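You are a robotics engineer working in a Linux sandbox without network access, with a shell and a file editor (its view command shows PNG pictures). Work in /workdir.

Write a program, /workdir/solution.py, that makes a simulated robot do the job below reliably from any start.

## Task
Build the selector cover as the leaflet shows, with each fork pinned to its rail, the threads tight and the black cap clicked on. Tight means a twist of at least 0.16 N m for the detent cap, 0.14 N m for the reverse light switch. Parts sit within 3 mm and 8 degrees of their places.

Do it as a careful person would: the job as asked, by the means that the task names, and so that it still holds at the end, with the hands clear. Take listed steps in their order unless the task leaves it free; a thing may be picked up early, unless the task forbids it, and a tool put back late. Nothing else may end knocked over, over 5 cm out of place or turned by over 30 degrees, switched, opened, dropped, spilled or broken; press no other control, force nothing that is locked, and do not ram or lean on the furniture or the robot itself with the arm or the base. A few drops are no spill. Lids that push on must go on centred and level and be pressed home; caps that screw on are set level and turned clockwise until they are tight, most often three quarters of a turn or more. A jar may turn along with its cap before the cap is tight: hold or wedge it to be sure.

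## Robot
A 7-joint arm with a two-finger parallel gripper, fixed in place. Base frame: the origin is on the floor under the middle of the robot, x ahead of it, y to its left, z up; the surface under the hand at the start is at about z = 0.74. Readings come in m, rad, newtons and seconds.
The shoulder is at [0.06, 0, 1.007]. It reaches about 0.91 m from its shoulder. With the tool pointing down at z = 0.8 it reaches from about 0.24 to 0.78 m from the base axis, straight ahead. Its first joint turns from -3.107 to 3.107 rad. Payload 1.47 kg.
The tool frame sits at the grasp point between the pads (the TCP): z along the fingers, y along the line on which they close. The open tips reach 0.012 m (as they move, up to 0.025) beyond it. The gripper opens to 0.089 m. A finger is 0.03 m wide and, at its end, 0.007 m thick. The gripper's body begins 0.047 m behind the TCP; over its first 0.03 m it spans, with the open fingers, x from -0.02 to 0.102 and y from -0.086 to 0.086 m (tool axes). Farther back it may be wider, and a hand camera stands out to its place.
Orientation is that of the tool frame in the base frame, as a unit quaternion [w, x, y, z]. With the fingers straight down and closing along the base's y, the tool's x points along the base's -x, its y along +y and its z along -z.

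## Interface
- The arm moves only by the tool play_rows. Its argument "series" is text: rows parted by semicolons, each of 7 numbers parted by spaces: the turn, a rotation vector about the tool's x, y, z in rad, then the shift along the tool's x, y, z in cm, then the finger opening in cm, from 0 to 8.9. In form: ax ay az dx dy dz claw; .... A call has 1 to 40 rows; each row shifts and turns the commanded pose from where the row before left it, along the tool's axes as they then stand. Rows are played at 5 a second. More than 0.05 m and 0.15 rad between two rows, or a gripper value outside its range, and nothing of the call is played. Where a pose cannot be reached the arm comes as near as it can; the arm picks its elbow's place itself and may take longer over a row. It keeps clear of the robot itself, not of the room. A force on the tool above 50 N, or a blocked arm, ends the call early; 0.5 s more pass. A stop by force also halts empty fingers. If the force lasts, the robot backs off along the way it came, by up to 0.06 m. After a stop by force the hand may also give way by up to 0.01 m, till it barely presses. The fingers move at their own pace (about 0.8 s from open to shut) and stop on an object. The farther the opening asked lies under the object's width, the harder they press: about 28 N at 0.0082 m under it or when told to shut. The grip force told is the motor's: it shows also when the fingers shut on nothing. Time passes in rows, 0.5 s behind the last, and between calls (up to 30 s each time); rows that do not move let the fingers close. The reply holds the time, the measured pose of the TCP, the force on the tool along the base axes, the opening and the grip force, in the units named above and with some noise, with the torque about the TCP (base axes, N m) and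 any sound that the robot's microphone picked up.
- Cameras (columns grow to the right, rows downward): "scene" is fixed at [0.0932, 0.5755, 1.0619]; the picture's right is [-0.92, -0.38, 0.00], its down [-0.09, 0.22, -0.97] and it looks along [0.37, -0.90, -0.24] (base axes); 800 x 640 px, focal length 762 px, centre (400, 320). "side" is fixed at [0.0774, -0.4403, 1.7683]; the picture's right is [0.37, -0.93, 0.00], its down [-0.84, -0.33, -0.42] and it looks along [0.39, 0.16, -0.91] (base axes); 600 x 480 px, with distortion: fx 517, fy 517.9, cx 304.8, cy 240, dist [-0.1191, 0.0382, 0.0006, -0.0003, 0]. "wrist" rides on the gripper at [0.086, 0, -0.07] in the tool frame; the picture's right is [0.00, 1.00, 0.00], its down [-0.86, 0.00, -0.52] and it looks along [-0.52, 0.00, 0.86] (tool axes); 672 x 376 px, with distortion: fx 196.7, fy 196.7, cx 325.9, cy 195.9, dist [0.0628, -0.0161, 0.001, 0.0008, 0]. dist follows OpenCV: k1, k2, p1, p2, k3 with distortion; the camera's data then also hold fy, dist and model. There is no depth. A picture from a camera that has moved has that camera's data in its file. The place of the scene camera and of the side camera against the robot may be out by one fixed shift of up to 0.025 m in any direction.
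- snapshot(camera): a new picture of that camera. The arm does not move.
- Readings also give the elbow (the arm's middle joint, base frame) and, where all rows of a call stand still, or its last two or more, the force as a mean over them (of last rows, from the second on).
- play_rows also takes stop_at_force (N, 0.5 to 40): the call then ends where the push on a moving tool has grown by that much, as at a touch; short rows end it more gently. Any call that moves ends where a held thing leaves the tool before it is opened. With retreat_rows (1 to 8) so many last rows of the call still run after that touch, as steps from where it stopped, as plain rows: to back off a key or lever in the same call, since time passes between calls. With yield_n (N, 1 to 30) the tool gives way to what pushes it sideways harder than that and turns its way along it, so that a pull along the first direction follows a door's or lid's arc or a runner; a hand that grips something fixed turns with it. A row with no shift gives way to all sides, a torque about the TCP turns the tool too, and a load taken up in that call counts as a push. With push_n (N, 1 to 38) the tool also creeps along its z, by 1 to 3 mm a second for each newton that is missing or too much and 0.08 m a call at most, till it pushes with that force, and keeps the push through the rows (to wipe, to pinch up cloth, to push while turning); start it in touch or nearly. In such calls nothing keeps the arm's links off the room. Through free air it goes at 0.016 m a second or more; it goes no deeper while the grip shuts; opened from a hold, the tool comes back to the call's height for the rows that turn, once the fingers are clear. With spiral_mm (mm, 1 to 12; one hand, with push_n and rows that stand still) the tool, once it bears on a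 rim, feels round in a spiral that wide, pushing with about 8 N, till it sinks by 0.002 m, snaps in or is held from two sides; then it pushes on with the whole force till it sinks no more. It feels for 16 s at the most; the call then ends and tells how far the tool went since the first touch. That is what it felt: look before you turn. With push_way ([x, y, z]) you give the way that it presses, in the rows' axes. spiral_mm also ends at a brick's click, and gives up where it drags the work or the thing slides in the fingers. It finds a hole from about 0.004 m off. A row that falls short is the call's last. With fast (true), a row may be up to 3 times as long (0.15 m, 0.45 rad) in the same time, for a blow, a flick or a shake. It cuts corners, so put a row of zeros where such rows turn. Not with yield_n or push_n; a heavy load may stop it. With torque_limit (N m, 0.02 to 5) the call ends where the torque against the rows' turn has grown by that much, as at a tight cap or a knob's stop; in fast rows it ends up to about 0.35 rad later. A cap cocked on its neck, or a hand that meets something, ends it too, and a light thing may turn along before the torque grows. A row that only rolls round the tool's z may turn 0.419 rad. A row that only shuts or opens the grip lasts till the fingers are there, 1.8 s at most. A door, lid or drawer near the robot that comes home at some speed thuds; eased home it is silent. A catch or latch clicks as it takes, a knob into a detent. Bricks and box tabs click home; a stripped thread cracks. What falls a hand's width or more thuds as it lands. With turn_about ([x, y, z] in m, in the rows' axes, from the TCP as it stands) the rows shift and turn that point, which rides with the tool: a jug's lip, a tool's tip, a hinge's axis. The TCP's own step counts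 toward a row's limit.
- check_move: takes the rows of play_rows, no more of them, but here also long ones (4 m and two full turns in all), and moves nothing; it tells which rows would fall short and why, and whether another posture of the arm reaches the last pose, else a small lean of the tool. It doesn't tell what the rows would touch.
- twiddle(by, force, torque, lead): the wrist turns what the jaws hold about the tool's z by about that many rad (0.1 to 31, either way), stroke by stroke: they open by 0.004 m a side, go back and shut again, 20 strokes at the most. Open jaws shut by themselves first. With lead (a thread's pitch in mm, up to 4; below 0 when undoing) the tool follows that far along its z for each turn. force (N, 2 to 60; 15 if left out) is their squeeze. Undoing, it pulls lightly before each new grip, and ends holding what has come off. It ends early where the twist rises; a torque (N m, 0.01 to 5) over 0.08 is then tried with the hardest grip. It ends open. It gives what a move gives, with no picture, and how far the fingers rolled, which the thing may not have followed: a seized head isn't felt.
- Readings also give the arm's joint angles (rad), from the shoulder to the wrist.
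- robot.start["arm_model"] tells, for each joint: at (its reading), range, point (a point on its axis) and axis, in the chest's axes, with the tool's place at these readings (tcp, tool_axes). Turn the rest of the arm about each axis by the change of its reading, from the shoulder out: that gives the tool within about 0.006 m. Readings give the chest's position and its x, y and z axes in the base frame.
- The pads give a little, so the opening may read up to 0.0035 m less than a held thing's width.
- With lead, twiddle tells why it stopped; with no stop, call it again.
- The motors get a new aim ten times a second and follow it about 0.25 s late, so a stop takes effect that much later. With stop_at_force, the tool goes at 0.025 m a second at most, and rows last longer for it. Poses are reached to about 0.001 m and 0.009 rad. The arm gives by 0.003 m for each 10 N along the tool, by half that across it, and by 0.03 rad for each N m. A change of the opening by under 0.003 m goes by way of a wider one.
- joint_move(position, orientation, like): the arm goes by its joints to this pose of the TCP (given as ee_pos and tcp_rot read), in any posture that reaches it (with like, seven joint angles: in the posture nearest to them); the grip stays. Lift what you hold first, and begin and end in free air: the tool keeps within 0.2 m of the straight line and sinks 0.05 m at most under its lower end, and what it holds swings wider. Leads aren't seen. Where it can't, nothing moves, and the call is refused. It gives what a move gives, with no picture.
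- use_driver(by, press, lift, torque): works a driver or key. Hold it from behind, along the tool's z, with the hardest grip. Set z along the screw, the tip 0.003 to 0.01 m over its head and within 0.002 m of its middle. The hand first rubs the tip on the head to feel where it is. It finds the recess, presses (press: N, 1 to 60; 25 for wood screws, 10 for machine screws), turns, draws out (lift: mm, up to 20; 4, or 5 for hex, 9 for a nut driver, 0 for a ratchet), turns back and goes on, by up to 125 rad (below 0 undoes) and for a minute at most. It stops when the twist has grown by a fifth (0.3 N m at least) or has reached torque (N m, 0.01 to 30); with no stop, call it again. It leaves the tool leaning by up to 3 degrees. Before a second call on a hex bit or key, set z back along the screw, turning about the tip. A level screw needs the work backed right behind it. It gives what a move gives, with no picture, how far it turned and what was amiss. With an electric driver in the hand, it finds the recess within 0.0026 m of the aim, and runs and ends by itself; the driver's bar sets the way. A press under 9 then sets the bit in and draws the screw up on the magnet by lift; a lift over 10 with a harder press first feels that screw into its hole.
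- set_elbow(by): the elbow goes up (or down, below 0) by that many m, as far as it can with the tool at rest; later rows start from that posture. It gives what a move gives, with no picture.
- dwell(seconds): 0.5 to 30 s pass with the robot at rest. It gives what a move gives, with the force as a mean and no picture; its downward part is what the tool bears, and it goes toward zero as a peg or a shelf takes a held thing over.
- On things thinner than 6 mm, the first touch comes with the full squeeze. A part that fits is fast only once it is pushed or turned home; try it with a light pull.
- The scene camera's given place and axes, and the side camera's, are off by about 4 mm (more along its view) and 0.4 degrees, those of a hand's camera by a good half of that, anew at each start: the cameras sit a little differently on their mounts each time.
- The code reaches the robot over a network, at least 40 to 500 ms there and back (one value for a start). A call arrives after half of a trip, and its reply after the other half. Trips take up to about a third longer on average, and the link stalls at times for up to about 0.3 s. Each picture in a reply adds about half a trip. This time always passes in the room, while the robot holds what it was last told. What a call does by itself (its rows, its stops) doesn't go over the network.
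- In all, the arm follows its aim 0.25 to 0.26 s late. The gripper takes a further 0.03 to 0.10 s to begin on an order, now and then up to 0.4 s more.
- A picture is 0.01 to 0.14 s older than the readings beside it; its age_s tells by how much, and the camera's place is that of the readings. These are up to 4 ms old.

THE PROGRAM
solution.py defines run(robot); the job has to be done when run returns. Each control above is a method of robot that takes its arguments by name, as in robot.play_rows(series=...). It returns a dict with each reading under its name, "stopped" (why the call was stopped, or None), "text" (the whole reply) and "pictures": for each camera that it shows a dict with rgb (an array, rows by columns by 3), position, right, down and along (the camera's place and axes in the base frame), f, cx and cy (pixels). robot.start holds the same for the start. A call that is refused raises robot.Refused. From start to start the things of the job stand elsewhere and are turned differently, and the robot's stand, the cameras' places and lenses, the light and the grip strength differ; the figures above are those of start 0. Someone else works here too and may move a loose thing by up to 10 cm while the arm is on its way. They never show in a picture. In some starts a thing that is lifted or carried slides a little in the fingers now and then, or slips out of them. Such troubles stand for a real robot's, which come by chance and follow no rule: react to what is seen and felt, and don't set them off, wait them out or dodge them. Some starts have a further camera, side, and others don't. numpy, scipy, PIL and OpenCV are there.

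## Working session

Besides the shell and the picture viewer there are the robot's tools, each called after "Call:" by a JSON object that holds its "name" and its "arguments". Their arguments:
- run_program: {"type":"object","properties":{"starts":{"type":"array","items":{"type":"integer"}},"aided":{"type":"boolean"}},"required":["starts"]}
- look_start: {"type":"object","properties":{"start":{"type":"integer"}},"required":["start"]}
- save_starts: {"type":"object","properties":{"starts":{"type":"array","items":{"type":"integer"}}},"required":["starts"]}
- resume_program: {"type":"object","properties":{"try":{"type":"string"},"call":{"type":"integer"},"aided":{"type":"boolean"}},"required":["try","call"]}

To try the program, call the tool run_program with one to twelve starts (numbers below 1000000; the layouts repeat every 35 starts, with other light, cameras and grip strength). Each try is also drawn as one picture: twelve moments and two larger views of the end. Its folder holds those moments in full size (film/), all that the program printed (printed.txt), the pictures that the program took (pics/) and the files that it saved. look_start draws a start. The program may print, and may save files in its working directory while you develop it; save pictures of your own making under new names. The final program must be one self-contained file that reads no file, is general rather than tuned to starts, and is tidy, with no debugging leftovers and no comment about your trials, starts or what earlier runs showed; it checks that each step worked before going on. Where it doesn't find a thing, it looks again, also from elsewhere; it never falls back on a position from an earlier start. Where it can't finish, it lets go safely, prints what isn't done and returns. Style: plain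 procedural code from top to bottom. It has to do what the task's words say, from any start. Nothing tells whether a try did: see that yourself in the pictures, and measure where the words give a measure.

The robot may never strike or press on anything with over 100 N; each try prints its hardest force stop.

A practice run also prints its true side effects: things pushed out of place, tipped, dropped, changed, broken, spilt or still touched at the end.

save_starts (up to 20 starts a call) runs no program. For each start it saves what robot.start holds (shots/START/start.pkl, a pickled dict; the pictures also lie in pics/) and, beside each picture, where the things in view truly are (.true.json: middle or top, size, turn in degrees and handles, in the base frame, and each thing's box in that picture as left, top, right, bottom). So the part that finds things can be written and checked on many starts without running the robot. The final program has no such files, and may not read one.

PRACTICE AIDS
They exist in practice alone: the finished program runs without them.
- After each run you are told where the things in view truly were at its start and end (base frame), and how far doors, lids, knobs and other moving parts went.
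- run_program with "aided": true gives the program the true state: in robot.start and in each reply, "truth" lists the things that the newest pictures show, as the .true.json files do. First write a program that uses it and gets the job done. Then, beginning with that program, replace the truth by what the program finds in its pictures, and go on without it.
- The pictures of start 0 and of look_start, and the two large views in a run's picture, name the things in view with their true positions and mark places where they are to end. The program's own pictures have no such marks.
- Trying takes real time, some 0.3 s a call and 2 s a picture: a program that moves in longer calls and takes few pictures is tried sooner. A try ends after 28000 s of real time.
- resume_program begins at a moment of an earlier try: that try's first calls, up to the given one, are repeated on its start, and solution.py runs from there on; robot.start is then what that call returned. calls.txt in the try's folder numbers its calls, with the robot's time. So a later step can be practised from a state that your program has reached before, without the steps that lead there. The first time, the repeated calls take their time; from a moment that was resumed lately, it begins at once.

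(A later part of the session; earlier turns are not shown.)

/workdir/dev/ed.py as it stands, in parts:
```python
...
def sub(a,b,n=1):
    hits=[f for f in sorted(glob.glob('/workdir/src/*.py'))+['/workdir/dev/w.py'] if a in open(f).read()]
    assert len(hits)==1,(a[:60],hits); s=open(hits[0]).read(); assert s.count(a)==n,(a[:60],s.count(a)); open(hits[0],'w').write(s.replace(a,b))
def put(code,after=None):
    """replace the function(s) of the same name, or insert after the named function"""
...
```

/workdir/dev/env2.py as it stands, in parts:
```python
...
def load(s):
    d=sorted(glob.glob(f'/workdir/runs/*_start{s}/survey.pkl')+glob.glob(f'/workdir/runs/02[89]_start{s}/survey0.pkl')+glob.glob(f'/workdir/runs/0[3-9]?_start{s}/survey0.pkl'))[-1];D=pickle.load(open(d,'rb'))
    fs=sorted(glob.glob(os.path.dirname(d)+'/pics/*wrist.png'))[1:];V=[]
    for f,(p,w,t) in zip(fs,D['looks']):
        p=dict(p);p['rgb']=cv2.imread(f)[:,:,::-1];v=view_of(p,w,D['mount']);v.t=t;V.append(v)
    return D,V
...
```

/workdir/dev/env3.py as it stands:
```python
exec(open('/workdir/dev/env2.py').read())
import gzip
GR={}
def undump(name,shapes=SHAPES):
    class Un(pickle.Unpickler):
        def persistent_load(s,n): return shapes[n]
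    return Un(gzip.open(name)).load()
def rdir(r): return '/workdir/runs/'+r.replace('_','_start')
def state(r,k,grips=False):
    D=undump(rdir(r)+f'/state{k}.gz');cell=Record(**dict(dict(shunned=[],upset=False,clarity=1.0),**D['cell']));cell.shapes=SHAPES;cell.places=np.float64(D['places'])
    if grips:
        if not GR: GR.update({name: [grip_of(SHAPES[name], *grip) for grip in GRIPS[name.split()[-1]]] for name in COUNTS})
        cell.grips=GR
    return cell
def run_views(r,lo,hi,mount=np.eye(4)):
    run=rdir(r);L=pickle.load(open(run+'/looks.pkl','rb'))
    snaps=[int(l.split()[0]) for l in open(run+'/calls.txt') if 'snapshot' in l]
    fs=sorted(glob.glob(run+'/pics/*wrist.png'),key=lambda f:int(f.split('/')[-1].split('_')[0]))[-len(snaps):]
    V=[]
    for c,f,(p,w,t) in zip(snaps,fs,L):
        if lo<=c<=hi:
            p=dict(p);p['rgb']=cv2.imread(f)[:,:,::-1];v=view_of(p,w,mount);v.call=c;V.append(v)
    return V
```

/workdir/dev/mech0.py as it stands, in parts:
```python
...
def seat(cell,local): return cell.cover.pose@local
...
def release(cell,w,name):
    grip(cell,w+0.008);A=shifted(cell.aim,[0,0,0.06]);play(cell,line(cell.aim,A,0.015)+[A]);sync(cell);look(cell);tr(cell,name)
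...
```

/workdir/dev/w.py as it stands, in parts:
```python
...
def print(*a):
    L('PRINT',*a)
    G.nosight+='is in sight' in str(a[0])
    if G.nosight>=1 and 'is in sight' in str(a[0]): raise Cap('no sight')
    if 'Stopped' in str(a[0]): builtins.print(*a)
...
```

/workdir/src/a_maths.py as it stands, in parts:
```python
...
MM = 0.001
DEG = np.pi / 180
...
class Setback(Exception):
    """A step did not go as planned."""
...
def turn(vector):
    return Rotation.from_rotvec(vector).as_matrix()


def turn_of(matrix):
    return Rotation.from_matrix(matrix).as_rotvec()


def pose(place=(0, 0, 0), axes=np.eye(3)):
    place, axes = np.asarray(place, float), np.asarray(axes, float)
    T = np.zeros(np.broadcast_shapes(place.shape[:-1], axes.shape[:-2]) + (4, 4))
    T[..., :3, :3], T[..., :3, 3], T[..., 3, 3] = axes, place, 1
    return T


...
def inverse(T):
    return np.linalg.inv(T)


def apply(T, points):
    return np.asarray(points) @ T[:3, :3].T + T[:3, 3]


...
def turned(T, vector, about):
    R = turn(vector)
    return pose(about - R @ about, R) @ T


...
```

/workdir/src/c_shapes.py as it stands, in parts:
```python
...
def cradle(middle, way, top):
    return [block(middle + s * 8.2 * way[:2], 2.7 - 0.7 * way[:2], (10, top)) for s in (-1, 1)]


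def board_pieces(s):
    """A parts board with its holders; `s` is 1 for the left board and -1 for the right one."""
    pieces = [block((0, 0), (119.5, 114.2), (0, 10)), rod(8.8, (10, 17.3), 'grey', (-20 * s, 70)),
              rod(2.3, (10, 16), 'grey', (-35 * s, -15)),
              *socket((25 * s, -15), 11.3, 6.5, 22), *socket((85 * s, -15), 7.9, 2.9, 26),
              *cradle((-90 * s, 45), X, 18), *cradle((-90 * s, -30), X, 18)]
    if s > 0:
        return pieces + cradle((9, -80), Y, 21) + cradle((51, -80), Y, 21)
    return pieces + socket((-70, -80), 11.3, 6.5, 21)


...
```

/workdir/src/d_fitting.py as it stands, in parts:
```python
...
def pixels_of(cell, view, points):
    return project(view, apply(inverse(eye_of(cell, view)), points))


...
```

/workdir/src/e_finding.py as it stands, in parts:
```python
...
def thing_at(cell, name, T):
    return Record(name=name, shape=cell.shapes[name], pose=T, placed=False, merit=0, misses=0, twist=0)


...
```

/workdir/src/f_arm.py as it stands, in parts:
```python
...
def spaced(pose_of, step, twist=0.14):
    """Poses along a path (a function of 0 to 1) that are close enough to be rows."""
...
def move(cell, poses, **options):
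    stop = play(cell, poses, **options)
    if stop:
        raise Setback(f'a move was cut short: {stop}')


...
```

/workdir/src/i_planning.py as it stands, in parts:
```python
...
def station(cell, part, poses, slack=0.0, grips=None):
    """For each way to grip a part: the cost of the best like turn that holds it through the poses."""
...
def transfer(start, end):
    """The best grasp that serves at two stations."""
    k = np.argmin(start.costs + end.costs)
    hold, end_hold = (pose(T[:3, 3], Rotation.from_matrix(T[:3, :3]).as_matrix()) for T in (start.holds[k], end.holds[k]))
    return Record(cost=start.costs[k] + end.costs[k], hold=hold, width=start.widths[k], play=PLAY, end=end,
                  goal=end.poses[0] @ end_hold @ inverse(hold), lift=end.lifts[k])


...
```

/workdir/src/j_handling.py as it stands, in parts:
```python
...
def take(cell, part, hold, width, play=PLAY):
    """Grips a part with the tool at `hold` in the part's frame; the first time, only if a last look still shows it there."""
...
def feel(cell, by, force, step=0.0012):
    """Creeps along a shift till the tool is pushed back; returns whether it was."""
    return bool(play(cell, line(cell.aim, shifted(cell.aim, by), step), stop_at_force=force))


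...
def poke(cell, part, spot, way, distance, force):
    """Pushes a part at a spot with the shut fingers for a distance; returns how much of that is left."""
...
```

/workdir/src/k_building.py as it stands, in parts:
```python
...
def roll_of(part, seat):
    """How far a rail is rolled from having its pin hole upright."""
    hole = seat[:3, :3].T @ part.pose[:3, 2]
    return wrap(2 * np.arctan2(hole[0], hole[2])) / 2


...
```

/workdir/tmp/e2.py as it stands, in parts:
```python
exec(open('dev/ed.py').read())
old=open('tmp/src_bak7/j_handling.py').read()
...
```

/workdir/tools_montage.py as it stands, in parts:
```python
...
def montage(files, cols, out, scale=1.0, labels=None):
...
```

```bash
cd /workdir && cat src/e_finding.py
```

```text
# ---------------------------------------------------------------- finding things

WOOD, GREY, BLACK, GOLD, RED, BLUE, GREEN = range(7)
SHOWS_AS = {'grey': (0.4, 1, 0.6, 0, 0, 0.1, 0), 'steel': (0.6, 1, 0.6, 0.1, 0, 0.1, 0),
            'black': (0.1, 0.5, 1, 0, 0, 0.1, 0), 'gold': (0.3, 0.1, 0.2, 1, 0, 0, 0),
            'red': (0, 0, 0, 0, 1, 0, 0), 'navy': (0.1, 0.2, 0.3, 0, 0, 1, 0), 'green': (0, 0, 0.1, 0, 0, 0, 1)}
COUNTS = {'pin': 2, 'switch': 1, 'spring': 2, 'cap': 2, 'big fork': 1, 'interlock': 1,
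          'rail': 2, 'small fork': 1, 'breather': 1, 'plunger': 2}
UNSURE = 101
CORNER, SIDE = np.array([-0.9, -1.0, 0]), 2000


def logs_of(view):
    return np.log(cv2.GaussianBlur(np.float32(view.rgb), (0, 0), 0.7) + 4)


def tones_of(view):
    """The tone of each pixel, with the wood of the bench as the measure of light and colour cast."""
    if not hasattr(view, 'tones'):
        logs = logs_of(view)
        warm, green, light = np.moveaxis(logs @ np.float32([[1, -0.5, 0.33], [0, 1, 0.33], [-1, -0.5, 0.33]]), -1, 0)
        wood, level = (abs(warm - 0.58) < 0.25) & (abs(green - 0.11) < 0.05) & (light > 4.4), 5.0
        if wood.mean() > 0.05:
            warm, green, level = warm - np.median(warm[wood]) + 0.56, green - np.median(green[wood]) + 0.09, np.median(light[wood])
        tests = {GREEN: (green > 0.2) & (logs[..., 1] > logs[..., 0] + 0.2), RED: (green < -0.15) & (warm > 0.3),
                 BLUE: warm < -0.2, GOLD: green > 0.16, BLACK: light < level - 0.85, GREY: warm < 0.22}
        view.tones = np.uint8(np.select(list(tests.values()), list(tests), WOOD))
    return view.tones


def backdrop_of(cell, view):
    """What each pixel would show without the loose parts: 0 the bench, 1 a broad grey face, 2 something else, 3 something blue."""
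    backdrop, back = np.zeros_like(view.free), inverse(eye_of(cell, view))
    ground = apply(back @ cell.bench, np.stack(np.meshgrid(np.arange(-0.8, 0.8, 0.02), np.arange(-0.5, 0.001, 0.02), 0), -1))
    draw(view, backdrop, ground.reshape(-1, 3), 2)
    for thing in cell.boards + cell.large + [part for part in cell.parts if part.placed]:
        for k, piece in enumerate(thing.shape.solids):
            draw(view, backdrop, apply(back @ thing.pose, piece.corners), 2 + (piece.paint == 'blue' or thing.name == 'leaflet'))
            if (thing.name, k) in (('left board', 0), ('right board', 0), ('cover', 1)):
                draw(view, backdrop, apply(back @ thing.pose, piece.corners[piece.corners[:, 2] > piece.corners[:, 2].mean()]), 1)
    grown = cv2.dilate(np.where(view.free, backdrop, 3), np.ones((5, 5)))
    return np.where(grown > 1, grown, backdrop)


def cues_of(cell, view):
    """For each pixel: its tone, how far it stands out from the backdrop, and the direction of the edge there."""
    if not hasattr(view, 'cues'):
        logs, tones, backdrop = logs_of(view), tones_of(view), backdrop_of(cell, view)
        odd = np.where((tones >= GOLD) & ((tones != BLUE) | (backdrop < 3)), 1, UNSURE / 255)
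        for surface, tone in enumerate((WOOD, GREY)):
            plain = np.dstack([logs, np.ones_like(logs[..., 0])]) * ((backdrop == surface) & (tones == tone))[..., None]
            plain = cv2.GaussianBlur(cv2.resize(plain, None, fx=1 / 8, fy=1 / 8, interpolation=cv2.INTER_AREA), (0, 0), 3)
            ground = cv2.resize(plain[..., :3] / (plain[..., 3:] + 1e-9), tones.shape[::-1])
            apart = np.linalg.norm(logs - ground, axis=2) + 0.2 * (tones != tone)
            odd = np.where(backdrop == surface, np.clip((apart - 0.2) / 0.3, 0, 1), odd)
        dx, dy = (cv2.Sobel(logs, cv2.CV_32F, *order) for order in ((1, 0), (0, 1)))
        doubled = np.stack([(dx * dx - dy * dy).sum(2), (2 * dx * dy).sum(2)], -1)
        doubled = cv2.GaussianBlur(doubled / (np.linalg.norm(doubled, axis=2, keepdims=True) + 0.4), (0, 0), 1.2)
        doubled[backdrop > 1] *= 0.5
        view.cues = np.uint8(np.dstack([tones, 255 * odd, 127 + 127 * doubled]).round())
    return view.cues


def grid(step):
    """Points over the whole bench plane, rows along y and columns along x."""
    ticks = np.arange(step / 2, SIDE, step) * MM
    return CORNER + np.stack(np.broadcast_arrays(ticks, ticks[:, None], TABLE), -1)


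def heights_of(things):
    """A map in cells of 1 mm of how high the things stand over the bench (mm)."""
    heights = np.zeros((SIDE, SIDE), np.uint16)
    pieces = [(apply(thing.pose, piece.corners) - CORNER - TABLE * Z) / MM for thing in things for piece in thing.shape.solids]
    for corners in sorted(pieces, key=lambda corners: corners[:, 2].max()):
        outline = cv2.convexHull(np.int32(8 * corners[:, :2] - 4))
        cv2.fillConvexPoly(heights, outline, max(1, round(corners[:, 2].max())), shift=3)
    return heights


def height_at(heights, points):
    """The map's height under the points, in the base frame."""
    return TABLE + MM * sample(heights, (points[..., :2] - CORNER[:2]) / MM - 0.5, False)


def widened(heights, by):
    return cv2.dilate(heights, cv2.getStructuringElement(cv2.MORPH_ELLIPSE, (2 * by + 1, 2 * by + 1)))


def tone_plan(cell, views, height=0.005):
    """A plan of the bench in cells of 5 mm: for each tone, the share of the views that show it there."""
    points = grid(5).reshape(-1, 3) + height * Z
    votes = np.zeros((7, len(points)), np.float32)
    for view in views:
        far = np.linalg.norm(points - view.stated[:3, 3], axis=1)
        index = np.flatnonzero(far < 2 * (view.stated[2, 3] - TABLE))
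        index = index[in_sight(cell, view, points[index], [])]
        tones = sample(tones_of(view), pixels_of(cell, view, points[index]), False)
        votes[tones, index] += far[index] ** -4
    return (votes / (votes.sum(0) + 1e-6)).reshape(7, SIDE // 5, SIDE // 5)


def likely_spots(plan, shape, depth, count):
    """Poses at which a large thing's tones, with wood around them, match the plan best.

    Only what lies before y = `depth` in the thing's own frame is compared.
    """
    outline = shape.corners[ConvexHull(shape.corners[:, :2]).vertices]
    ring = np.vstack([np.linspace(a, b, int(np.linalg.norm(b - a) / 0.005) + 1) + 0.012 * unit(np.cross(b - a, Z))
                      for a, b in zip(outline, np.roll(outline, -1, 0))])
    tops = {tone: shape.skin[(shape.skin[:, 1, 2] > 0.3) & (shape.paints == paint), 0] for tone, paint in ((GREY, 'grey'), (BLUE, 'blue'))}
    probes = {tone: points[points[:, 1] < depth] for tone, points in {WOOD: ring, **tops}.items() if len(points)}
    bins, places, peaks = np.arange(-47.5, 48) * 0.005, grid(5), []
    for yaw in np.arange(0, 360, 5) * DEG:
        match = 0
        for tone, points in probes.items():
            x, y, _ = turn(yaw * Z) @ points.T
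            match += cv2.filter2D(plan[tone], -1, np.histogram2d(y, x, bins)[0] / len(points))
        peak = (match == cv2.dilate(match, np.ones((15, 15)))) & (match > 0.7 * match.max())
        peaks += [(value / len(probes), pose(place, turn(yaw * Z))) for value, place in zip(match[peak], places[peak])]
    return distinct(peaks, count, 0.04, 0.3)


def distinct(rated, count, shift, angle):
    """The best of pairs of merit and pose, no two of them alike."""
    merits, poses, kept = np.array([merit for merit, _ in rated], float), np.array([T for _, T in rated]), []
    while len(kept) < count and np.isfinite(merits).any():
        merit, T = rated[merits.argmax()]
        kept.append((merit, T))
        near = np.linalg.norm(poses[:, :3, 3] - T[:3, 3], axis=1) < shift
        merits[near & (np.sum(poses[:, :3, :3] * T[:3, :3], (1, 2)) > 1 + 2 * np.cos(angle))] = -np.inf
    return kept


def thing_at(cell, name, T):
    return Record(name=name, shape=cell.shapes[name], pose=T, placed=False, merit=0, misses=0, twist=0)


def middle_of(thing):
    return apply(thing.pose, thing.shape.middle)


def nearest_views(cell, views, point, count, things=()):
    near = sorted(views, key=lambda view: np.linalg.norm(view.stated[:3, 3] - point))
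    return list(islice((view for view in near if in_sight(cell, view, point[None], things)[0]), count))


def find_fixture(cell, views, plan, name, count):
    """Finds the cover, a board or the leaflet; returns None where nothing fits."""
    found = []
    for match, T in likely_spots(plan, cell.shapes[name], 0.025 if name == 'leaflet' else 1, count):
        thing = thing_at(cell, name, T)
        support = fit(cell, nearest_views(cell, views, T[:3, 3], 4), thing, spread(10, 0, 3, 0), reaches=(8, 6, 4, 3, 2, 1.5))
        thing.merit = support * match
        if thing.merit > 0.25:
            found.append(thing)
    return max(found, key=lambda thing: thing.merit, default=None)


def best_views(cell, views, points, things, count=4):
    """For each view, the points of which it is one of the nearest clear views."""
    far = np.array([np.linalg.norm(points - view.stated[:3, 3], axis=1) for view in views], np.float32)
    for view, row, near in zip(views, far, far <= np.minimum(np.sort(far, 0)[:2 * count][-1], 0.5)):
        near[near] = in_sight(cell, view, points[near], things)
        row[~near] = np.inf
    return np.isfinite(far) & (far <= np.sort(far, 0)[:count][-1])


def unexplained(cell, view, things):
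    """The pixels that show neither the hand nor a known part; a colour that a part lacks is something in front of it."""
    free, tones, back = cv2.erode(view.free, np.ones((7, 7))), tones_of(view), inverse(eye_of(cell, view))
    for paint, shows in SHOWS_AS.items():
        painted = np.zeros_like(free)
        for thing in [thing for thing in things if thing.name in COUNTS]:
            for piece in [piece for piece in thing.shape.solids if piece.paint == paint]:
                draw(view, painted, apply(back @ thing.pose, piece.corners), 1)
        free[(cv2.dilate(painted, np.ones((7, 7))) > 0) & ((tones < GOLD) | (tones == np.argmax(shows)))] = 0
    return free


def odd_patches(cell, views, places, things):
    """Small groups of the places over which something stands out that is none of the things, the largest first.

    Each has its nearest views, and for each paint the spots in space at which it shows.
    """
    table, masks, found = np.array(list(SHOWS_AS.values())).T, [unexplained(cell, view, things) for view in views], []
    for height in (0.006, 0.016, 0.028):
        points = places + height * Z
        chosen = best_views(cell, views, points, things)
        votes, paints = np.zeros(len(places)), np.zeros((len(places), len(SHOWS_AS)))
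        for view, mask, index in zip(views, masks, chosen):
            pixels = pixels_of(cell, view, points[index])
            (tone, seen), free = sample(cues_of(cell, view), pixels, False).T[:2], sample(mask, pixels, False)
            votes[index] += np.select([seen > UNSURE, seen < UNSURE], [free, -1.5])
            paints[index] += table[tone]
        found.append((places[votes > 1], points[votes > 1], (paints / np.maximum(chosen.sum(0), 1)[:, None])[votes > 1]))
    (places, points, paints), patches = map(np.concatenate, zip(*found)), []
    _, numbers, sizes = np.unique(places[:, :2] // 0.024, axis=0, return_inverse=True, return_counts=True)
    for inside in (numbers == number for number in np.argsort(-sizes) if sizes[number] > 3):
        near = nearest_views(cell, views, points[inside].mean(0), 3, things)
        spots = {paint: points[inside & (shows > (0.55 if paint == 'black' else 0.45))] for paint, shows in zip(SHOWS_AS, paints.T)}
        if len(near) > 1:
            patches.append(Record(places=np.unique(places[inside], axis=0), views=near, spots=spots))
    return patches


def rests_of(name):
    """The usual ways in which a part rests, as turns about its x and its y."""
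    rests = [(-1, 0), (-1, 90), (-5, 0), (5, 0)] if name == 'rail' else [(0, 0)] if 'fork' in name else [(0, 0), (90, 0)]
    return [turn(pitch * DEG * X) @ turn(roll * DEG * Y) for pitch, roll in rests]


def lookalikes(thing):
    """Other poses in which the part would fill nearly the same space."""
    if thing.name == 'rail':
        hinge, head = unit(np.cross(thing.pose[:3, 1], Z)), apply(thing.pose, -0.012 * Y)
        return [turned(thing.pose, pitch * DEG * hinge, head) @ pose(0 * Y, turn(roll * Y)) for pitch in (0, 4, 8) for roll in (0, np.pi / 2)][1:]
    turns = {'cap': [X * np.pi], 'plunger': [X * np.pi],
             'breather': [X * np.pi, X * np.pi / 2, -X * np.pi / 2, Y * np.pi / 2, -Y * np.pi / 2]}.get(thing.name, [])
    about = 0.016 * Z if thing.name == 'plunger' else thing.shape.middle
    return [thing.pose @ turned(pose(), vector, about) for vector in turns]


def cues_near(cell, view, pixels, moves):
    """The cues at each of the pixels, moved on by each of the moves."""
    height, width = view.free.shape
    starts = np.int32(pixels[:, 0].clip(0, width - 1) + 0.5) + width * np.int32(pixels[:, 1].clip(0, height - 1) + 0.5)
    return cues_of(cell, view).view(np.uint32).take(starts[:, None] + moves, mode='clip')[..., None].view(np.uint8)


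def moves_of(cell, view, point, shifts):
    """By how many pixels, counted row by row, each of the shifts moves a point."""
    return np.int32((pixels_of(cell, view, point + shifts) - pixels_of(cell, view, point)).round() @ [1, view.free.shape[1]])


def paint_match(cell, views, shape, poses, shifts):
    """How well the views show a shape's paints, for each pose moved by each small shift."""
    spots, middle = np.random.default_rng(0).permutation(len(shape.skin))[:30], apply(poses.mean(0), shape.middle)
    core = (shape.skin[spots, 0] - 0.0015 * shape.skin[spots, 1]) @ poses[:, :3, :3].transpose(0, 2, 1) + poses[:, None, :3, 3]
    tables, sums = np.uint16(10 * np.array([SHOWS_AS[paint] for paint in shape.paints[spots]])), 0
    for view in views:
        moves = moves_of(cell, view, middle, shifts)
        for pixels, table in zip(pixels_of(cell, view, core).transpose(1, 0, 2), tables):
            cues = cues_near(cell, view, pixels, moves)
            sums += table.take(cues[..., 0]) * (cues[..., 1] + np.float32(85))
    return sums / (3400 * len(spots) * len(views))


def edge_match(cell, views, shape, poses, shifts):
    """How well the views show a shape's edges, for each pose moved by each small shift."""
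    index = np.random.default_rng(0).permutation(len(shape.edges))[:450 if shape.smooth.mean() > 0.3 else 180]
    place, stretch, *faces = shape.edges[index].transpose(1, 0, 2)
    middle, edges, outline = apply(poses.mean(0), shape.middle), 0, 5
    for view in views:
        seen = inverse(eye_of(cell, view)) @ poses
        starts, ends = (points @ seen[:, :3, :3].transpose(0, 2, 1) + seen[:, None, :3, 3] for points in (place, place + stretch))
        one, other = (inverse(seen)[:, :3, 3] @ normal.T > np.sum(place * normal, 1) for normal in faces)
        k, e = np.nonzero(np.where(shape.smooth[index], one != other, one | other))
        here, ahead = project(view, starts[k, e]), project(view, ends[k, e])
        (u, v), length = unit(ahead - here).T, sample(view.free, here, False) * np.minimum(np.linalg.norm(ahead - here, axis=1), 3)
        cues = cues_near(cell, view, here, moves_of(cell, view, middle, shifts))
        for channel, weight in ((2, v * v - u * u), (3, -2 * u * v)):
            sums = sparse.csr_array((np.float32(weight * length / 127), (k, np.arange(len(k)))), (len(poses), len(k)))
            edges += sums @ (cues[..., channel] - np.float32(127))
        outline += np.bincount(k, length, len(poses))[:, None]
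    return edges / outline


def match(cell, views, shape, poses, shifts, floor=0.0):
    """Each pose at its best shift, with its merit; `floor` gives the paints a say where the edges are still off."""
    merits = np.sqrt(paint_match(cell, views, shape, poses, shifts)) * (floor + edge_match(cell, views, shape, poses, shifts))
    return merits.max(1), shifted(poses, shifts[merits.argmax(1)])


def mark_of(cell, name):
    """The paint by which a part is best told, and a spot that has it."""
    shape = cell.shapes[name]
    paint, spot = {'rail': ('black', (0, -12, 0)), 'pin': ('red', (0, 0, 29)), 'switch': ('green', (0, 0, 27))}.get(
        name, (shape.paints[0], (0, 0, 12) if 'fork' in name else shape.middle / MM))
    return paint, np.array(spot) * MM


def jiggled(cell, views, shape, poses, step, count, floor=0.0):
    """For each pose the best of small shifts and turns, with its merit."""
    shifts, turns = np.random.default_rng(len(poses)).normal(0, step, (2, count, 3)) * (np.arange(count) > 0)[:, None]
    swings = pose(shape.middle, turn(1.5 * turns / shape.radius)) @ pose(-shape.middle)
    merits, tried = match(cell, views, shape, (np.array(poses)[:, None] @ swings).reshape(-1, 4, 4), shifts, floor)
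    best = merits.reshape(-1, count).argmax(1) + count * np.arange(len(poses))
    return list(zip(merits[best], tried[best]))


def usual_poses(cell, name, patches):
    """Tries a part's rests, turned every way, on each patch that shows its paint; returns poses with their merit."""
    shape, rated, (paint, spot) = cell.shapes[name], [], mark_of(cell, name)
    for rest in rests_of(name):
        corners = (shape.corners - spot) @ rest.T
        upright = name in round_pieces() and rest[2, 2] == 1
        count = (12 if name == 'switch' else 1) if upright else int(np.clip(2 * np.pi * abs(corners[:, :2]).max() / 0.005, 16, 110))
        axes = turn(np.outer(np.arange(count) * 2 * np.pi / count, Z)) @ rest
        for patch in [patch for patch in patches if len(patch.spots[paint])]:
            middle = patch.places.mean(0)
            merits, poses = match(cell, patch.views, shape, pose(middle - axes @ spot - corners[:, 2].min() * Z, axes), patch.places - middle)
            rated += [(merits[k], poses[k]) for k in np.argsort(-merits)[:4]]
    return rated


def any_poses(cell, name, patches):
    """Tries a part turned anyhow on the patches that show most of its paint; returns poses with their merit."""
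    shape, rated, (paint, spot) = cell.shapes[name], [], mark_of(cell, name)
    axes = Rotation.random(300 if name in round_pieces() else 4000 if name == 'rail' else 1500, 0).as_matrix()
    axes = axes_from(axes[..., 2], X) if name in round_pieces() else axes
    lowest = (axes[:, 2] @ (shape.corners - spot).T).min(1)
    axes, lowest = axes[lowest > -0.06], lowest[lowest > -0.06]
    for patch in sorted(patches, key=lambda patch: -len(patch.spots[paint]))[:4]:
        spots = patch.spots[paint][::1 + len(patch.spots[paint]) // 100]
        if len(spots) > 2:
            middle = spots.mean(0)
            poses = pose(middle - axes @ spot, axes)
            merits = paint_match(cell, patch.views, shape, poses, spots - middle) * (spots[:, 2] + lowest[:, None] > TABLE - 0.006)
            best = list(zip(merits.max(1), shifted(poses, (spots - middle)[merits.argmax(1)])))
            for step, count, floor in ((0.004, 40, 0.5), (0.003, 20, 0.25), (0.002, 10, 0.1), (0.0015, 5, 0)):
                best = jiggled(cell, patch.views, shape, [T for _, T in distinct(best, count, 0.008, 0.4)], step, 16, floor)
            rated += best
    return rated


def weigh(cell, views, thing, others, play):
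    """Fits a part to its nearest views and rates it; `merit` is 0.45 or more where it is right."""
    near = nearest_views(cell, views, middle_of(thing), 4, others)
    thing.merit = thing.evidence = 0
    support = fit(cell, near, thing, play, others, reaches=(4, 3, 2, 1.5)) if len(near) > 1 else 0
    if support:
        thing.merit = support * np.sqrt(paint_match(cell, near, thing.shape, thing.pose[None], np.zeros((1, 3))).item())
        thing.evidence = (support - 0.3) * thing.outline / len(near)
    return thing.merit


def best_twin(cell, views, thing, others, play):
    """Weighs a part, and returns it or the lookalike of it that the views bear out better."""
    if weigh(cell, views, thing, others, play) < 0.3:
        return thing
    twins = [Record(**vars(thing) | {'pose': T}) for T in lookalikes(thing)]
    twins = [twin for twin in twins if weigh(cell, views, twin, others, play) > 0.8 * thing.merit]
    return unsunk(cell, views, stood_up(cell, views, max([thing] + twins, key=lambda twin: twin.evidence), others), others)


def depth_in_boards(cell, points, pieces):
    """How deep the deepest of the points lies in some pieces of the boards; the first piece is the plate."""
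    return max(depth_in(board.shape, apply(inverse(board.pose), points))[:, pieces].max() for board in cell.boards)


def stood_up(cell, views, thing, others):
    """The part standing squarely on the bench or a board, if it is in a holder or the views bear that out nearly as well."""
    axis = thing.pose[:3, 2] * np.sign(thing.pose[2, 2])
    T = turned(thing.pose, unit(np.cross(axis, Z)) * np.arccos(min(axis[2], 1)), middle_of(thing))
    low = apply(T, thing.shape.corners)[:, 2].min() - TABLE
    sink = min(low, low - 0.01, key=abs)
    if thing.name == 'rail' or axis[2] < np.cos(25 * DEG) or abs(sink) > 0.003:
        return thing
    square = Record(**vars(thing) | {'pose': shifted(T, -sink * Z)})
    if thing.name == 'spring' and depth_in_boards(cell, middle_of(square)[None], slice(1, None)) > -0.007:
        return square
    return square if weigh(cell, views, square, others, spread(1.5, 0, 3, 0)) > 0.87 * thing.merit else thing


def unsunk(cell, views, thing, others):
    """The part, fitted again on top of the bench or a board if it seems to have sunk into it."""
    corners = apply(thing.pose, thing.shape.corners)
    sunk = max(TABLE - corners[:, 2].min(), depth_in_boards(cell, corners, 0))
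    if sunk > 0.0012:
        thing.pose = shifted(thing.pose, sunk * Z)
        weigh(cell, views, thing, others, spread(2, 1, 5, 0))
    return thing


def overlap(one, other):
    """Whether a good share of the smaller of two things lies within the other, or hard by it."""
    small, large = sorted((one, other), key=lambda thing: thing.shape.radius)
    points = apply(inverse(large.pose) @ small.pose, small.shape.skin[::5, 0])
    return np.mean(depth_in(large.shape, points).max(1) > -0.001) > 0.3


def fits_of(cell, views, name, rated, others):
    """Fits a part to the best of the rated poses that other things leave free."""
    shape, better = cell.shapes[name], []
    for _, T in distinct(rated, 24, 0.01, 0.5):
        near = nearest_views(cell, views, apply(T, shape.middle), 3, others)
        if near and not any(overlap(thing_at(cell, name, T), other) for other in others):
            better += jiggled(cell, near, shape, [T], 0.0018, 40)
    return [best_twin(cell, views, thing_at(cell, name, T), others, spread(3, 12)) for _, T in distinct(better, 5, 0.008, 0.5)]


def find_parts(cell, views, places, wanted, others, fits=()):
    """Finds as many of the wanted parts (a list of names) on the places as it can; also returns the patches left over."""
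    wanted, found, fits = list(wanted), [], list(fits)
    built = heights_of([cell.cover] + [thing for thing in others if thing.placed])
    places = np.column_stack([places[:, :2], np.maximum(places[:, 2], height_at(built, places))])
    for search, least in ((usual_poses, 0.5), (any_poses, 0.5), (None, 0.38)):
        if search:
            known = widened(heights_of([thing for thing in others + found if thing is not cell.cover]), 4)
            patches = odd_patches(cell, views, places[height_at(known, places) <= places[:, 2]], others + found)
        for name in [name for name in COUNTS if name in wanted]:
            if search:
                fits += fits_of(cell, views, name, search(cell, name, patches), others + found)
            for thing in sorted(fits, key=lambda thing: -thing.merit):
                if thing.name == name and name in wanted and thing.merit > least and not any(overlap(thing, other) for other in found):
                    wanted.remove(name)
                    found.append(thing)
            taken = widened(heights_of(found), 6)
            patches = [patch for patch in patches if np.mean(height_at(taken, patch.places) > TABLE) < 0.8]
        places = np.vstack([places[:0]] + [patch.places for patch in patches])
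    return found, patches


def find_bench(cell, views):
    """The bench's frame: on its front edge between the boards, with y toward the back."""
    (left, right), depths, edges = [board.pose[:3, 3] for board in cell.boards], np.arange(-0.3, -0.12, 0.002), []
    for yaw in bearing(right - left) + np.arange(-8, 8.1, 0.5) * DEG:
        frame, steps = pose((left + right) / 2, turn(yaw * Z)), 0
        points = apply(frame, np.stack(np.meshgrid(np.arange(-0.4, 0.4, 0.01), depths, 0), -1)[:, :, 0])
        for view in views:
            pixels = pixels_of(cell, view, points)
            free = sample(view.free, pixels, False)
            steps += np.sum(np.diff(np.log(sample(view.rgb, pixels)[..., 0] + 4.0), axis=0) * free[1:] * free[:-1], 1)
        edges.append((steps.max(), frame @ pose((depths[steps.argmax()] + 0.001) * Y)))
    return max(edges, key=lambda edge: edge[0])[1]


def map_bench(cell, views):
    """Where parts may lie (points on the bench and the boards), and a height map of the bulky things and walls around them."""
    covered = height_at(widened(heights_of(cell.boards + cell.large), 3), grid(5)) > TABLE
    along, depth, _ = np.moveaxis(apply(inverse(cell.bench), grid(5)), -1, 0)
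    bulky = (np.minimum(tone_plan(cell, views), tone_plan(cell, views, 0.05))[WOOD] < 0.5) & ~covered & (depth > 0.08)
    bulky = cv2.morphologyEx(np.uint8(bulky), cv2.MORPH_OPEN, cv2.getStructuringElement(cv2.MORPH_ELLIPSE, (21, 21)))
    clutter = cv2.resize(np.uint16(np.where((abs(along) > 0.69) | (depth > 0.67), 500, 70 * bulky)), (SIDE, SIDE), interpolation=cv2.INTER_NEAREST)
    places = grid(3).reshape(-1, 3)
    along, depth, _ = apply(inverse(cell.bench), places).T
    places = places[(abs(along) < 0.57) & (depth > -0.012) & (depth < 0.52) & (height_at(widened(clutter, 12), places) == TABLE)]
    over, near = (height_at(widened(heights_of(cell.boards), by), places) > TABLE for by in (0, 12))
    return np.vstack([places[~over], places[near] + 0.01 * Z]), clutter
```

```bash
cd /workdir && cat > dev/br.py <<'E'
exec(open('/workdir/dev/env3.py').read())
c=state('038_15',14);ims=[]
for lo,hi,P in ((1134,1139,(642,318,757)),(1165,1173,(69,489,760)),(1272,1280,(59,496,760))):
    V=run_views('038_15',lo,hi,c.mount)
    for v in V:
        p=pixels_of(c,v,np.array([P])*MM)[0].round().astype(int)
        im=v.rgb[p[1]-28:p[1]+28,p[0]-28:p[0]+28,::-1]
        im=np.uint8(np.clip((im/255.)**0.55*255*1.2,0,255))
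        ims.append(cv2.resize(im,None,fx=5,fy=5,interpolation=cv2.INTER_CUBIC))
montage(ims,6,'/workdir/tmp/a.png')
E
python dev/br.py; python - <<'E'
import json,glob
for s in (4,14,15):
    for f in glob.glob(f'/workdir/shots/{s}/**/*.true.json',recursive=True):
        d=json.load(open(f)); d=d if isinstance(d,list) else d.get('things',d)
        for t in d:
            if 'breather' in t['name']: print(s,t)
E
```

```text
4 {'name': 'breather cap', 'centre': [0.572, 0.089, 0.752], 'size': [0.02, 0.02, 0.015], 'yaw': 34.0, 'tilt': 36, 'foot_top_z': [0.739, 0.764], 'box': [320, 177, 331, 187]}
4 {'name': 'breather cap', 'centre': [0.572, 0.089, 0.752], 'size': [0.02, 0.02, 0.015], 'yaw': 34.0, 'tilt': 36, 'foot_top_z': [0.739, 0.764], 'box': [337, 296, 345, 305]}
4 {'name': 'breather cap', 'centre': [0.572, 0.089, 0.752], 'size': [0.02, 0.02, 0.015], 'yaw': 34.0, 'tilt': 36, 'foot_top_z': [0.739, 0.764], 'box': [508, 391, 529, 411]}
14 {'name': 'breather cap', 'centre': [0.509, 0.263, 0.752], 'size': [0.02, 0.02, 0.015], 'yaw': -150.0, 'tilt': 35, 'foot_top_z': [0.738, 0.765], 'box': [385, 184, 395, 192]}
14 {'name': 'breather cap', 'centre': [0.509, 0.263, 0.752], 'size': [0.02, 0.02, 0.015], 'yaw': -150.0, 'tilt': 35, 'foot_top_z': [0.738, 0.765], 'box': [315, 187, 324, 195]}
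14 {'name': 'breather cap', 'centre': [0.509, 0.263, 0.752], 'size': [0.02, 0.02, 0.015], 'yaw': -150.0, 'tilt': 35, 'foot_top_z': [0.738, 0.765], 'box': [402, 312, 416, 328]}
15 {'name': 'breather cap', 'centre': [0.642, 0.321, 0.752], 'size': [0.02, 0.02, 0.015], 'yaw': 115.0, 'tilt': 35, 'foot_top_z': [0.738, 0.765], 'box': [310, 217, 319, 227]}
15 {'name': 'breather cap', 'centre': [0.642, 0.321, 0.752], 'size': [0.02, 0.02, 0.015], 'yaw': 115.0, 'tilt': 35, 'foot_top_z': [0.738, 0.765], 'box': [455, 212, 464, 221]}
15 {'name': 'breather cap', 'centre': [0.642, 0.321, 0.752], 'size': [0.02, 0.02, 0.015], 'yaw': 115.0, 'tilt': 35, 'foot_top_z': [0.738, 0.765], 'box': [377, 313, 391, 326]}Traceback (most recent call last):
  File "/workdir/dev/br.py", line 9, in <module>
    ims.append(cv2.resize(im,None,fx=5,fy=5,interpolation=cv2.INTER_CUBIC))
               ~~~~~~~~~~^^^^^^^^^^^^^^^^^^^^^^^^^^^^^^^^^^^^^^^^^^^^^^^^^
cv2.error: OpenCV(4.12.0) /io/opencv/modules/imgproc/src/resize.cpp:4208: error: (-215:Assertion failed) !ssize.empty() in function 'resize'
```

View /workdir/tmp/a.png

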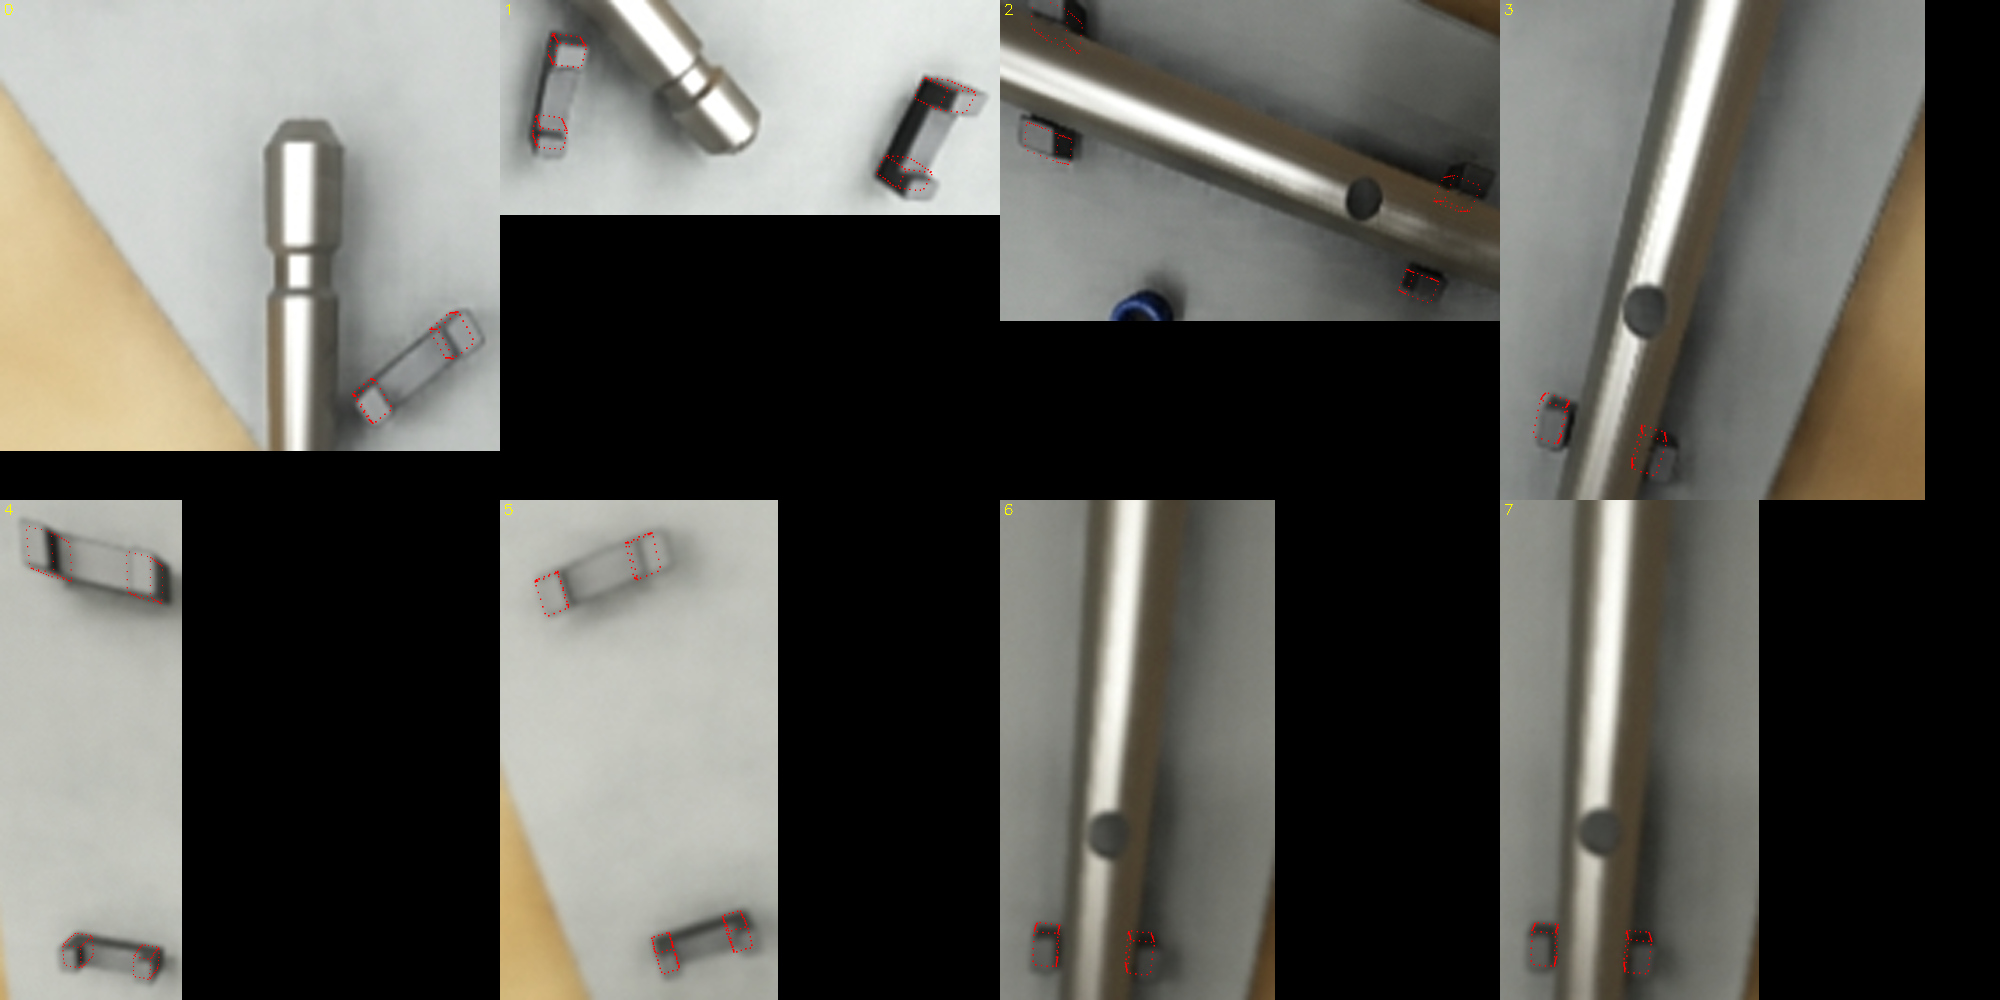

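```bash
cd /workdir && python - <<'E'
s=open('dev/br.py').read()
s=s.replace("im=v.rgb[p[1]-28:p[1]+28,p[0]-28:p[0]+28,::-1]","im=cv2.getRectSubPix(np.ascontiguousarray(v.rgb[:,:,::-1]),(56,56),(float(p[0]),float(p[1])))")
s=s.replace("    for v in V:\n","""    t=thing_at(c,'breather',pose(np.array(P)*MM));print(len(V))
    for v in V:\n""")
open('dev/br.py','w').write(s)
E
python dev/br.py
```

```text
1
3
2
```

View /workdir/tmp/a.png

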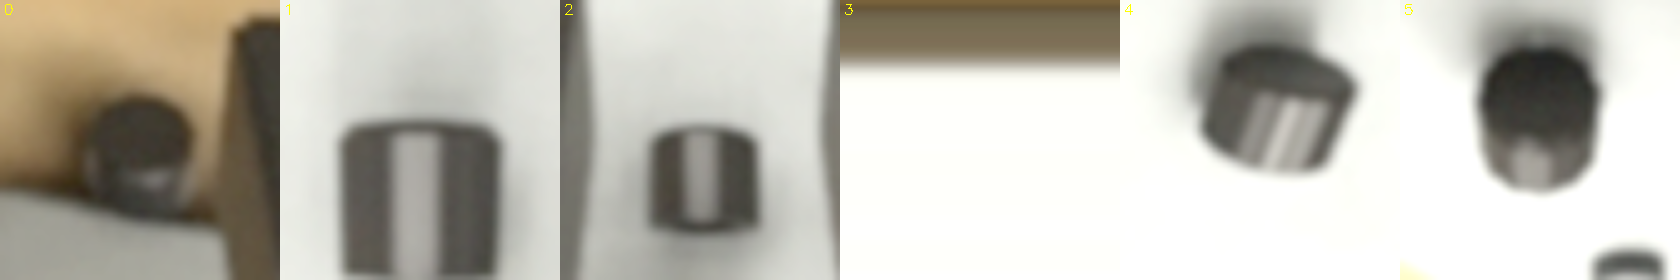

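```bash
cd /workdir && cp -r src tmp/src_bak8 && cat dev/ed.py && python - <<'E'
exec(open('dev/ed.py').read())
sub("*cradle((-90 * s, 45), X, 18), *cradle((-90 * s, -30), X, 18)]","*cradle((-90 * s, 45), X, 21.6), *cradle((-90 * s, -30), X, 21.6)]")
put('''def turn_rail(cell, part, square, roll):
    """Rolls a rail toward the pose `square` by its shaft; returns whether there was room to."""
    for most in np.array([45, 30, 15]) * DEG:
        poses = [square @ pose(0 * Y, turn(angle * Y)) for angle in (roll, roll - np.clip(roll, -most, most))]
        shaft = station(cell, part, poses, grips=cell.grips['rail'][:2])
        plan = transfer(shaft, shaft)
        if np.isfinite(plan.cost):
            part.pose = poses[0]
            take(cell, part, plan.hold, plan.width)
            part.pose, swing = poses[1], turn_of(poses[1][:3, :3] @ poses[0][:3, :3].T)
            move(cell, spaced(lambda f: turned(cell.aim, f * swing, square[:3, 3]), 0.01, 0.08))
            release(cell, plan.width)
            return True
    return False


def square_rail(cell, part, square, draw):
    """Shuts the jaws on a rail's head, which sets that on a flat, and draws the rail back by a length."""
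    drawn = square @ pose(-draw * Y)
    head = station(cell, part, [square, drawn], grips=cell.grips['rail'][-1:])
    plan = transfer(head, head)
    if np.isinf(plan.cost):
        raise Setback('there is no room to turn the rail')
    part.pose = square
    take(cell, part, plan.hold, plan.width)
    if draw:
        feel(cell, drawn[:3, 3] - square[:3, 3], 12, 0.003)
        part.pose = cell.tool @ inverse(plan.hold)
    part.squarings += 1
    release(cell, plan.width)


def home_rail(cell, step, part, seat):
    """Turns a rail that sticks in the cover till its pin hole stands upright, then pushes it home."""
    roll, out = roll_of(part, seat), -(inverse(seat) @ part.pose)[1, 3]
    square = seat @ pose(-out * Y)
    if abs(roll) > 18 * DEG and turn_rail(cell, part, square, roll):
        return False
    if abs(roll) > (4 + 2 * part.squarings) * DEG:
        square_rail(cell, part, square, max(0.045 - out, 0) * (abs(roll) > 35 * DEG))
        return False
    if out > 0.0012:
        left = poke(cell, part, apply(part.pose, -0.0248 * Y) - 0.004 * Z, seat[:3, 1], out, 7)
        part.pose = seat @ pose(-left * Y, turn(roll * Y))
    return out <= 0.0012
''',after='roll_of') if False else None
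E
grep -n "def put" -A14 dev/ed.py
```

```text
import glob,re
def sub(a,b,n=1):
    hits=[f for f in sorted(glob.glob('/workdir/src/*.py'))+['/workdir/dev/w.py'] if a in open(f).read()]
    assert len(hits)==1,(a[:60],hits); s=open(hits[0]).read(); assert s.count(a)==n,(a[:60],s.count(a)); open(hits[0],'w').write(s.replace(a,b))
def put(code,after=None):
    """replace the function(s) of the same name, or insert after the named function"""
    for fn in re.split(r'\n\n\n(?=def |@)',code.strip('\n')):
        name=re.search(r'def (\w+)',fn).group(1)
        for key in (name,after):
            pat=re.compile(r'^(@cache\n)?def %s\(.*?(?=\n\n\n|\n?\Z)'%key,re.S|re.M)
            hits=[f for f in sorted(glob.glob('/workdir/src/*.py')) if pat.search(open(f).read())]
            if hits:
                s=open(hits[0]).read();m=pat.search(s)
                s=s[:m.start()]+fn+s[m.end():] if key==name else s[:m.end()]+'\n\n\n'+fn+s[m.end():]
                open(hits[0],'w').write(s);break
        else: raise Exception('no place for '+name)
        after=name
def drop(name):
    pat=re.compile(r'\n\n\n(@cache\n)?def %s\(.*?(?=\n\n\n|\n?\Z)'%name,re.S)
    f=[f for f in sorted(glob.glob('/workdir/src/*.py')) if pat.search(open(f).read())][0]
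    s=open(f).read();open(f,'w').write(pat.sub('',s,1))
5:def put(code,after=None):
6-    """replace the function(s) of the same name, or insert after the named function"""
7-    for fn in re.split(r'\n\n\n(?=def |@)',code.strip('\n')):
8-        name=re.search(r'def (\w+)',fn).group(1)
9-        for key in (name,after):
10-            pat=re.compile(r'^(@cache\n)?def %s\(.*?(?=\n\n\n|\n?\Z)'%key,re.S|re.M)
11-            hits=[f for f in sorted(glob.glob('/workdir/src/*.py')) if pat.search(open(f).read())]
12-            if hits:
13-                s=open(hits[0]).read();m=pat.search(s)
14-                s=s[:m.start()]+fn+s[m.end():] if key==name else s[:m.end()]+'\n\n\n'+fn+s[m.end():]
15-                open(hits[0],'w').write(s);break
16-        else: raise Exception('no place for '+name)
17-        after=name
18-def drop(name):
19-    pat=re.compile(r'\n\n\n(@cache\n)?def %s\(.*?(?=\n\n\n|\n?\Z)'%name,re.S)
```

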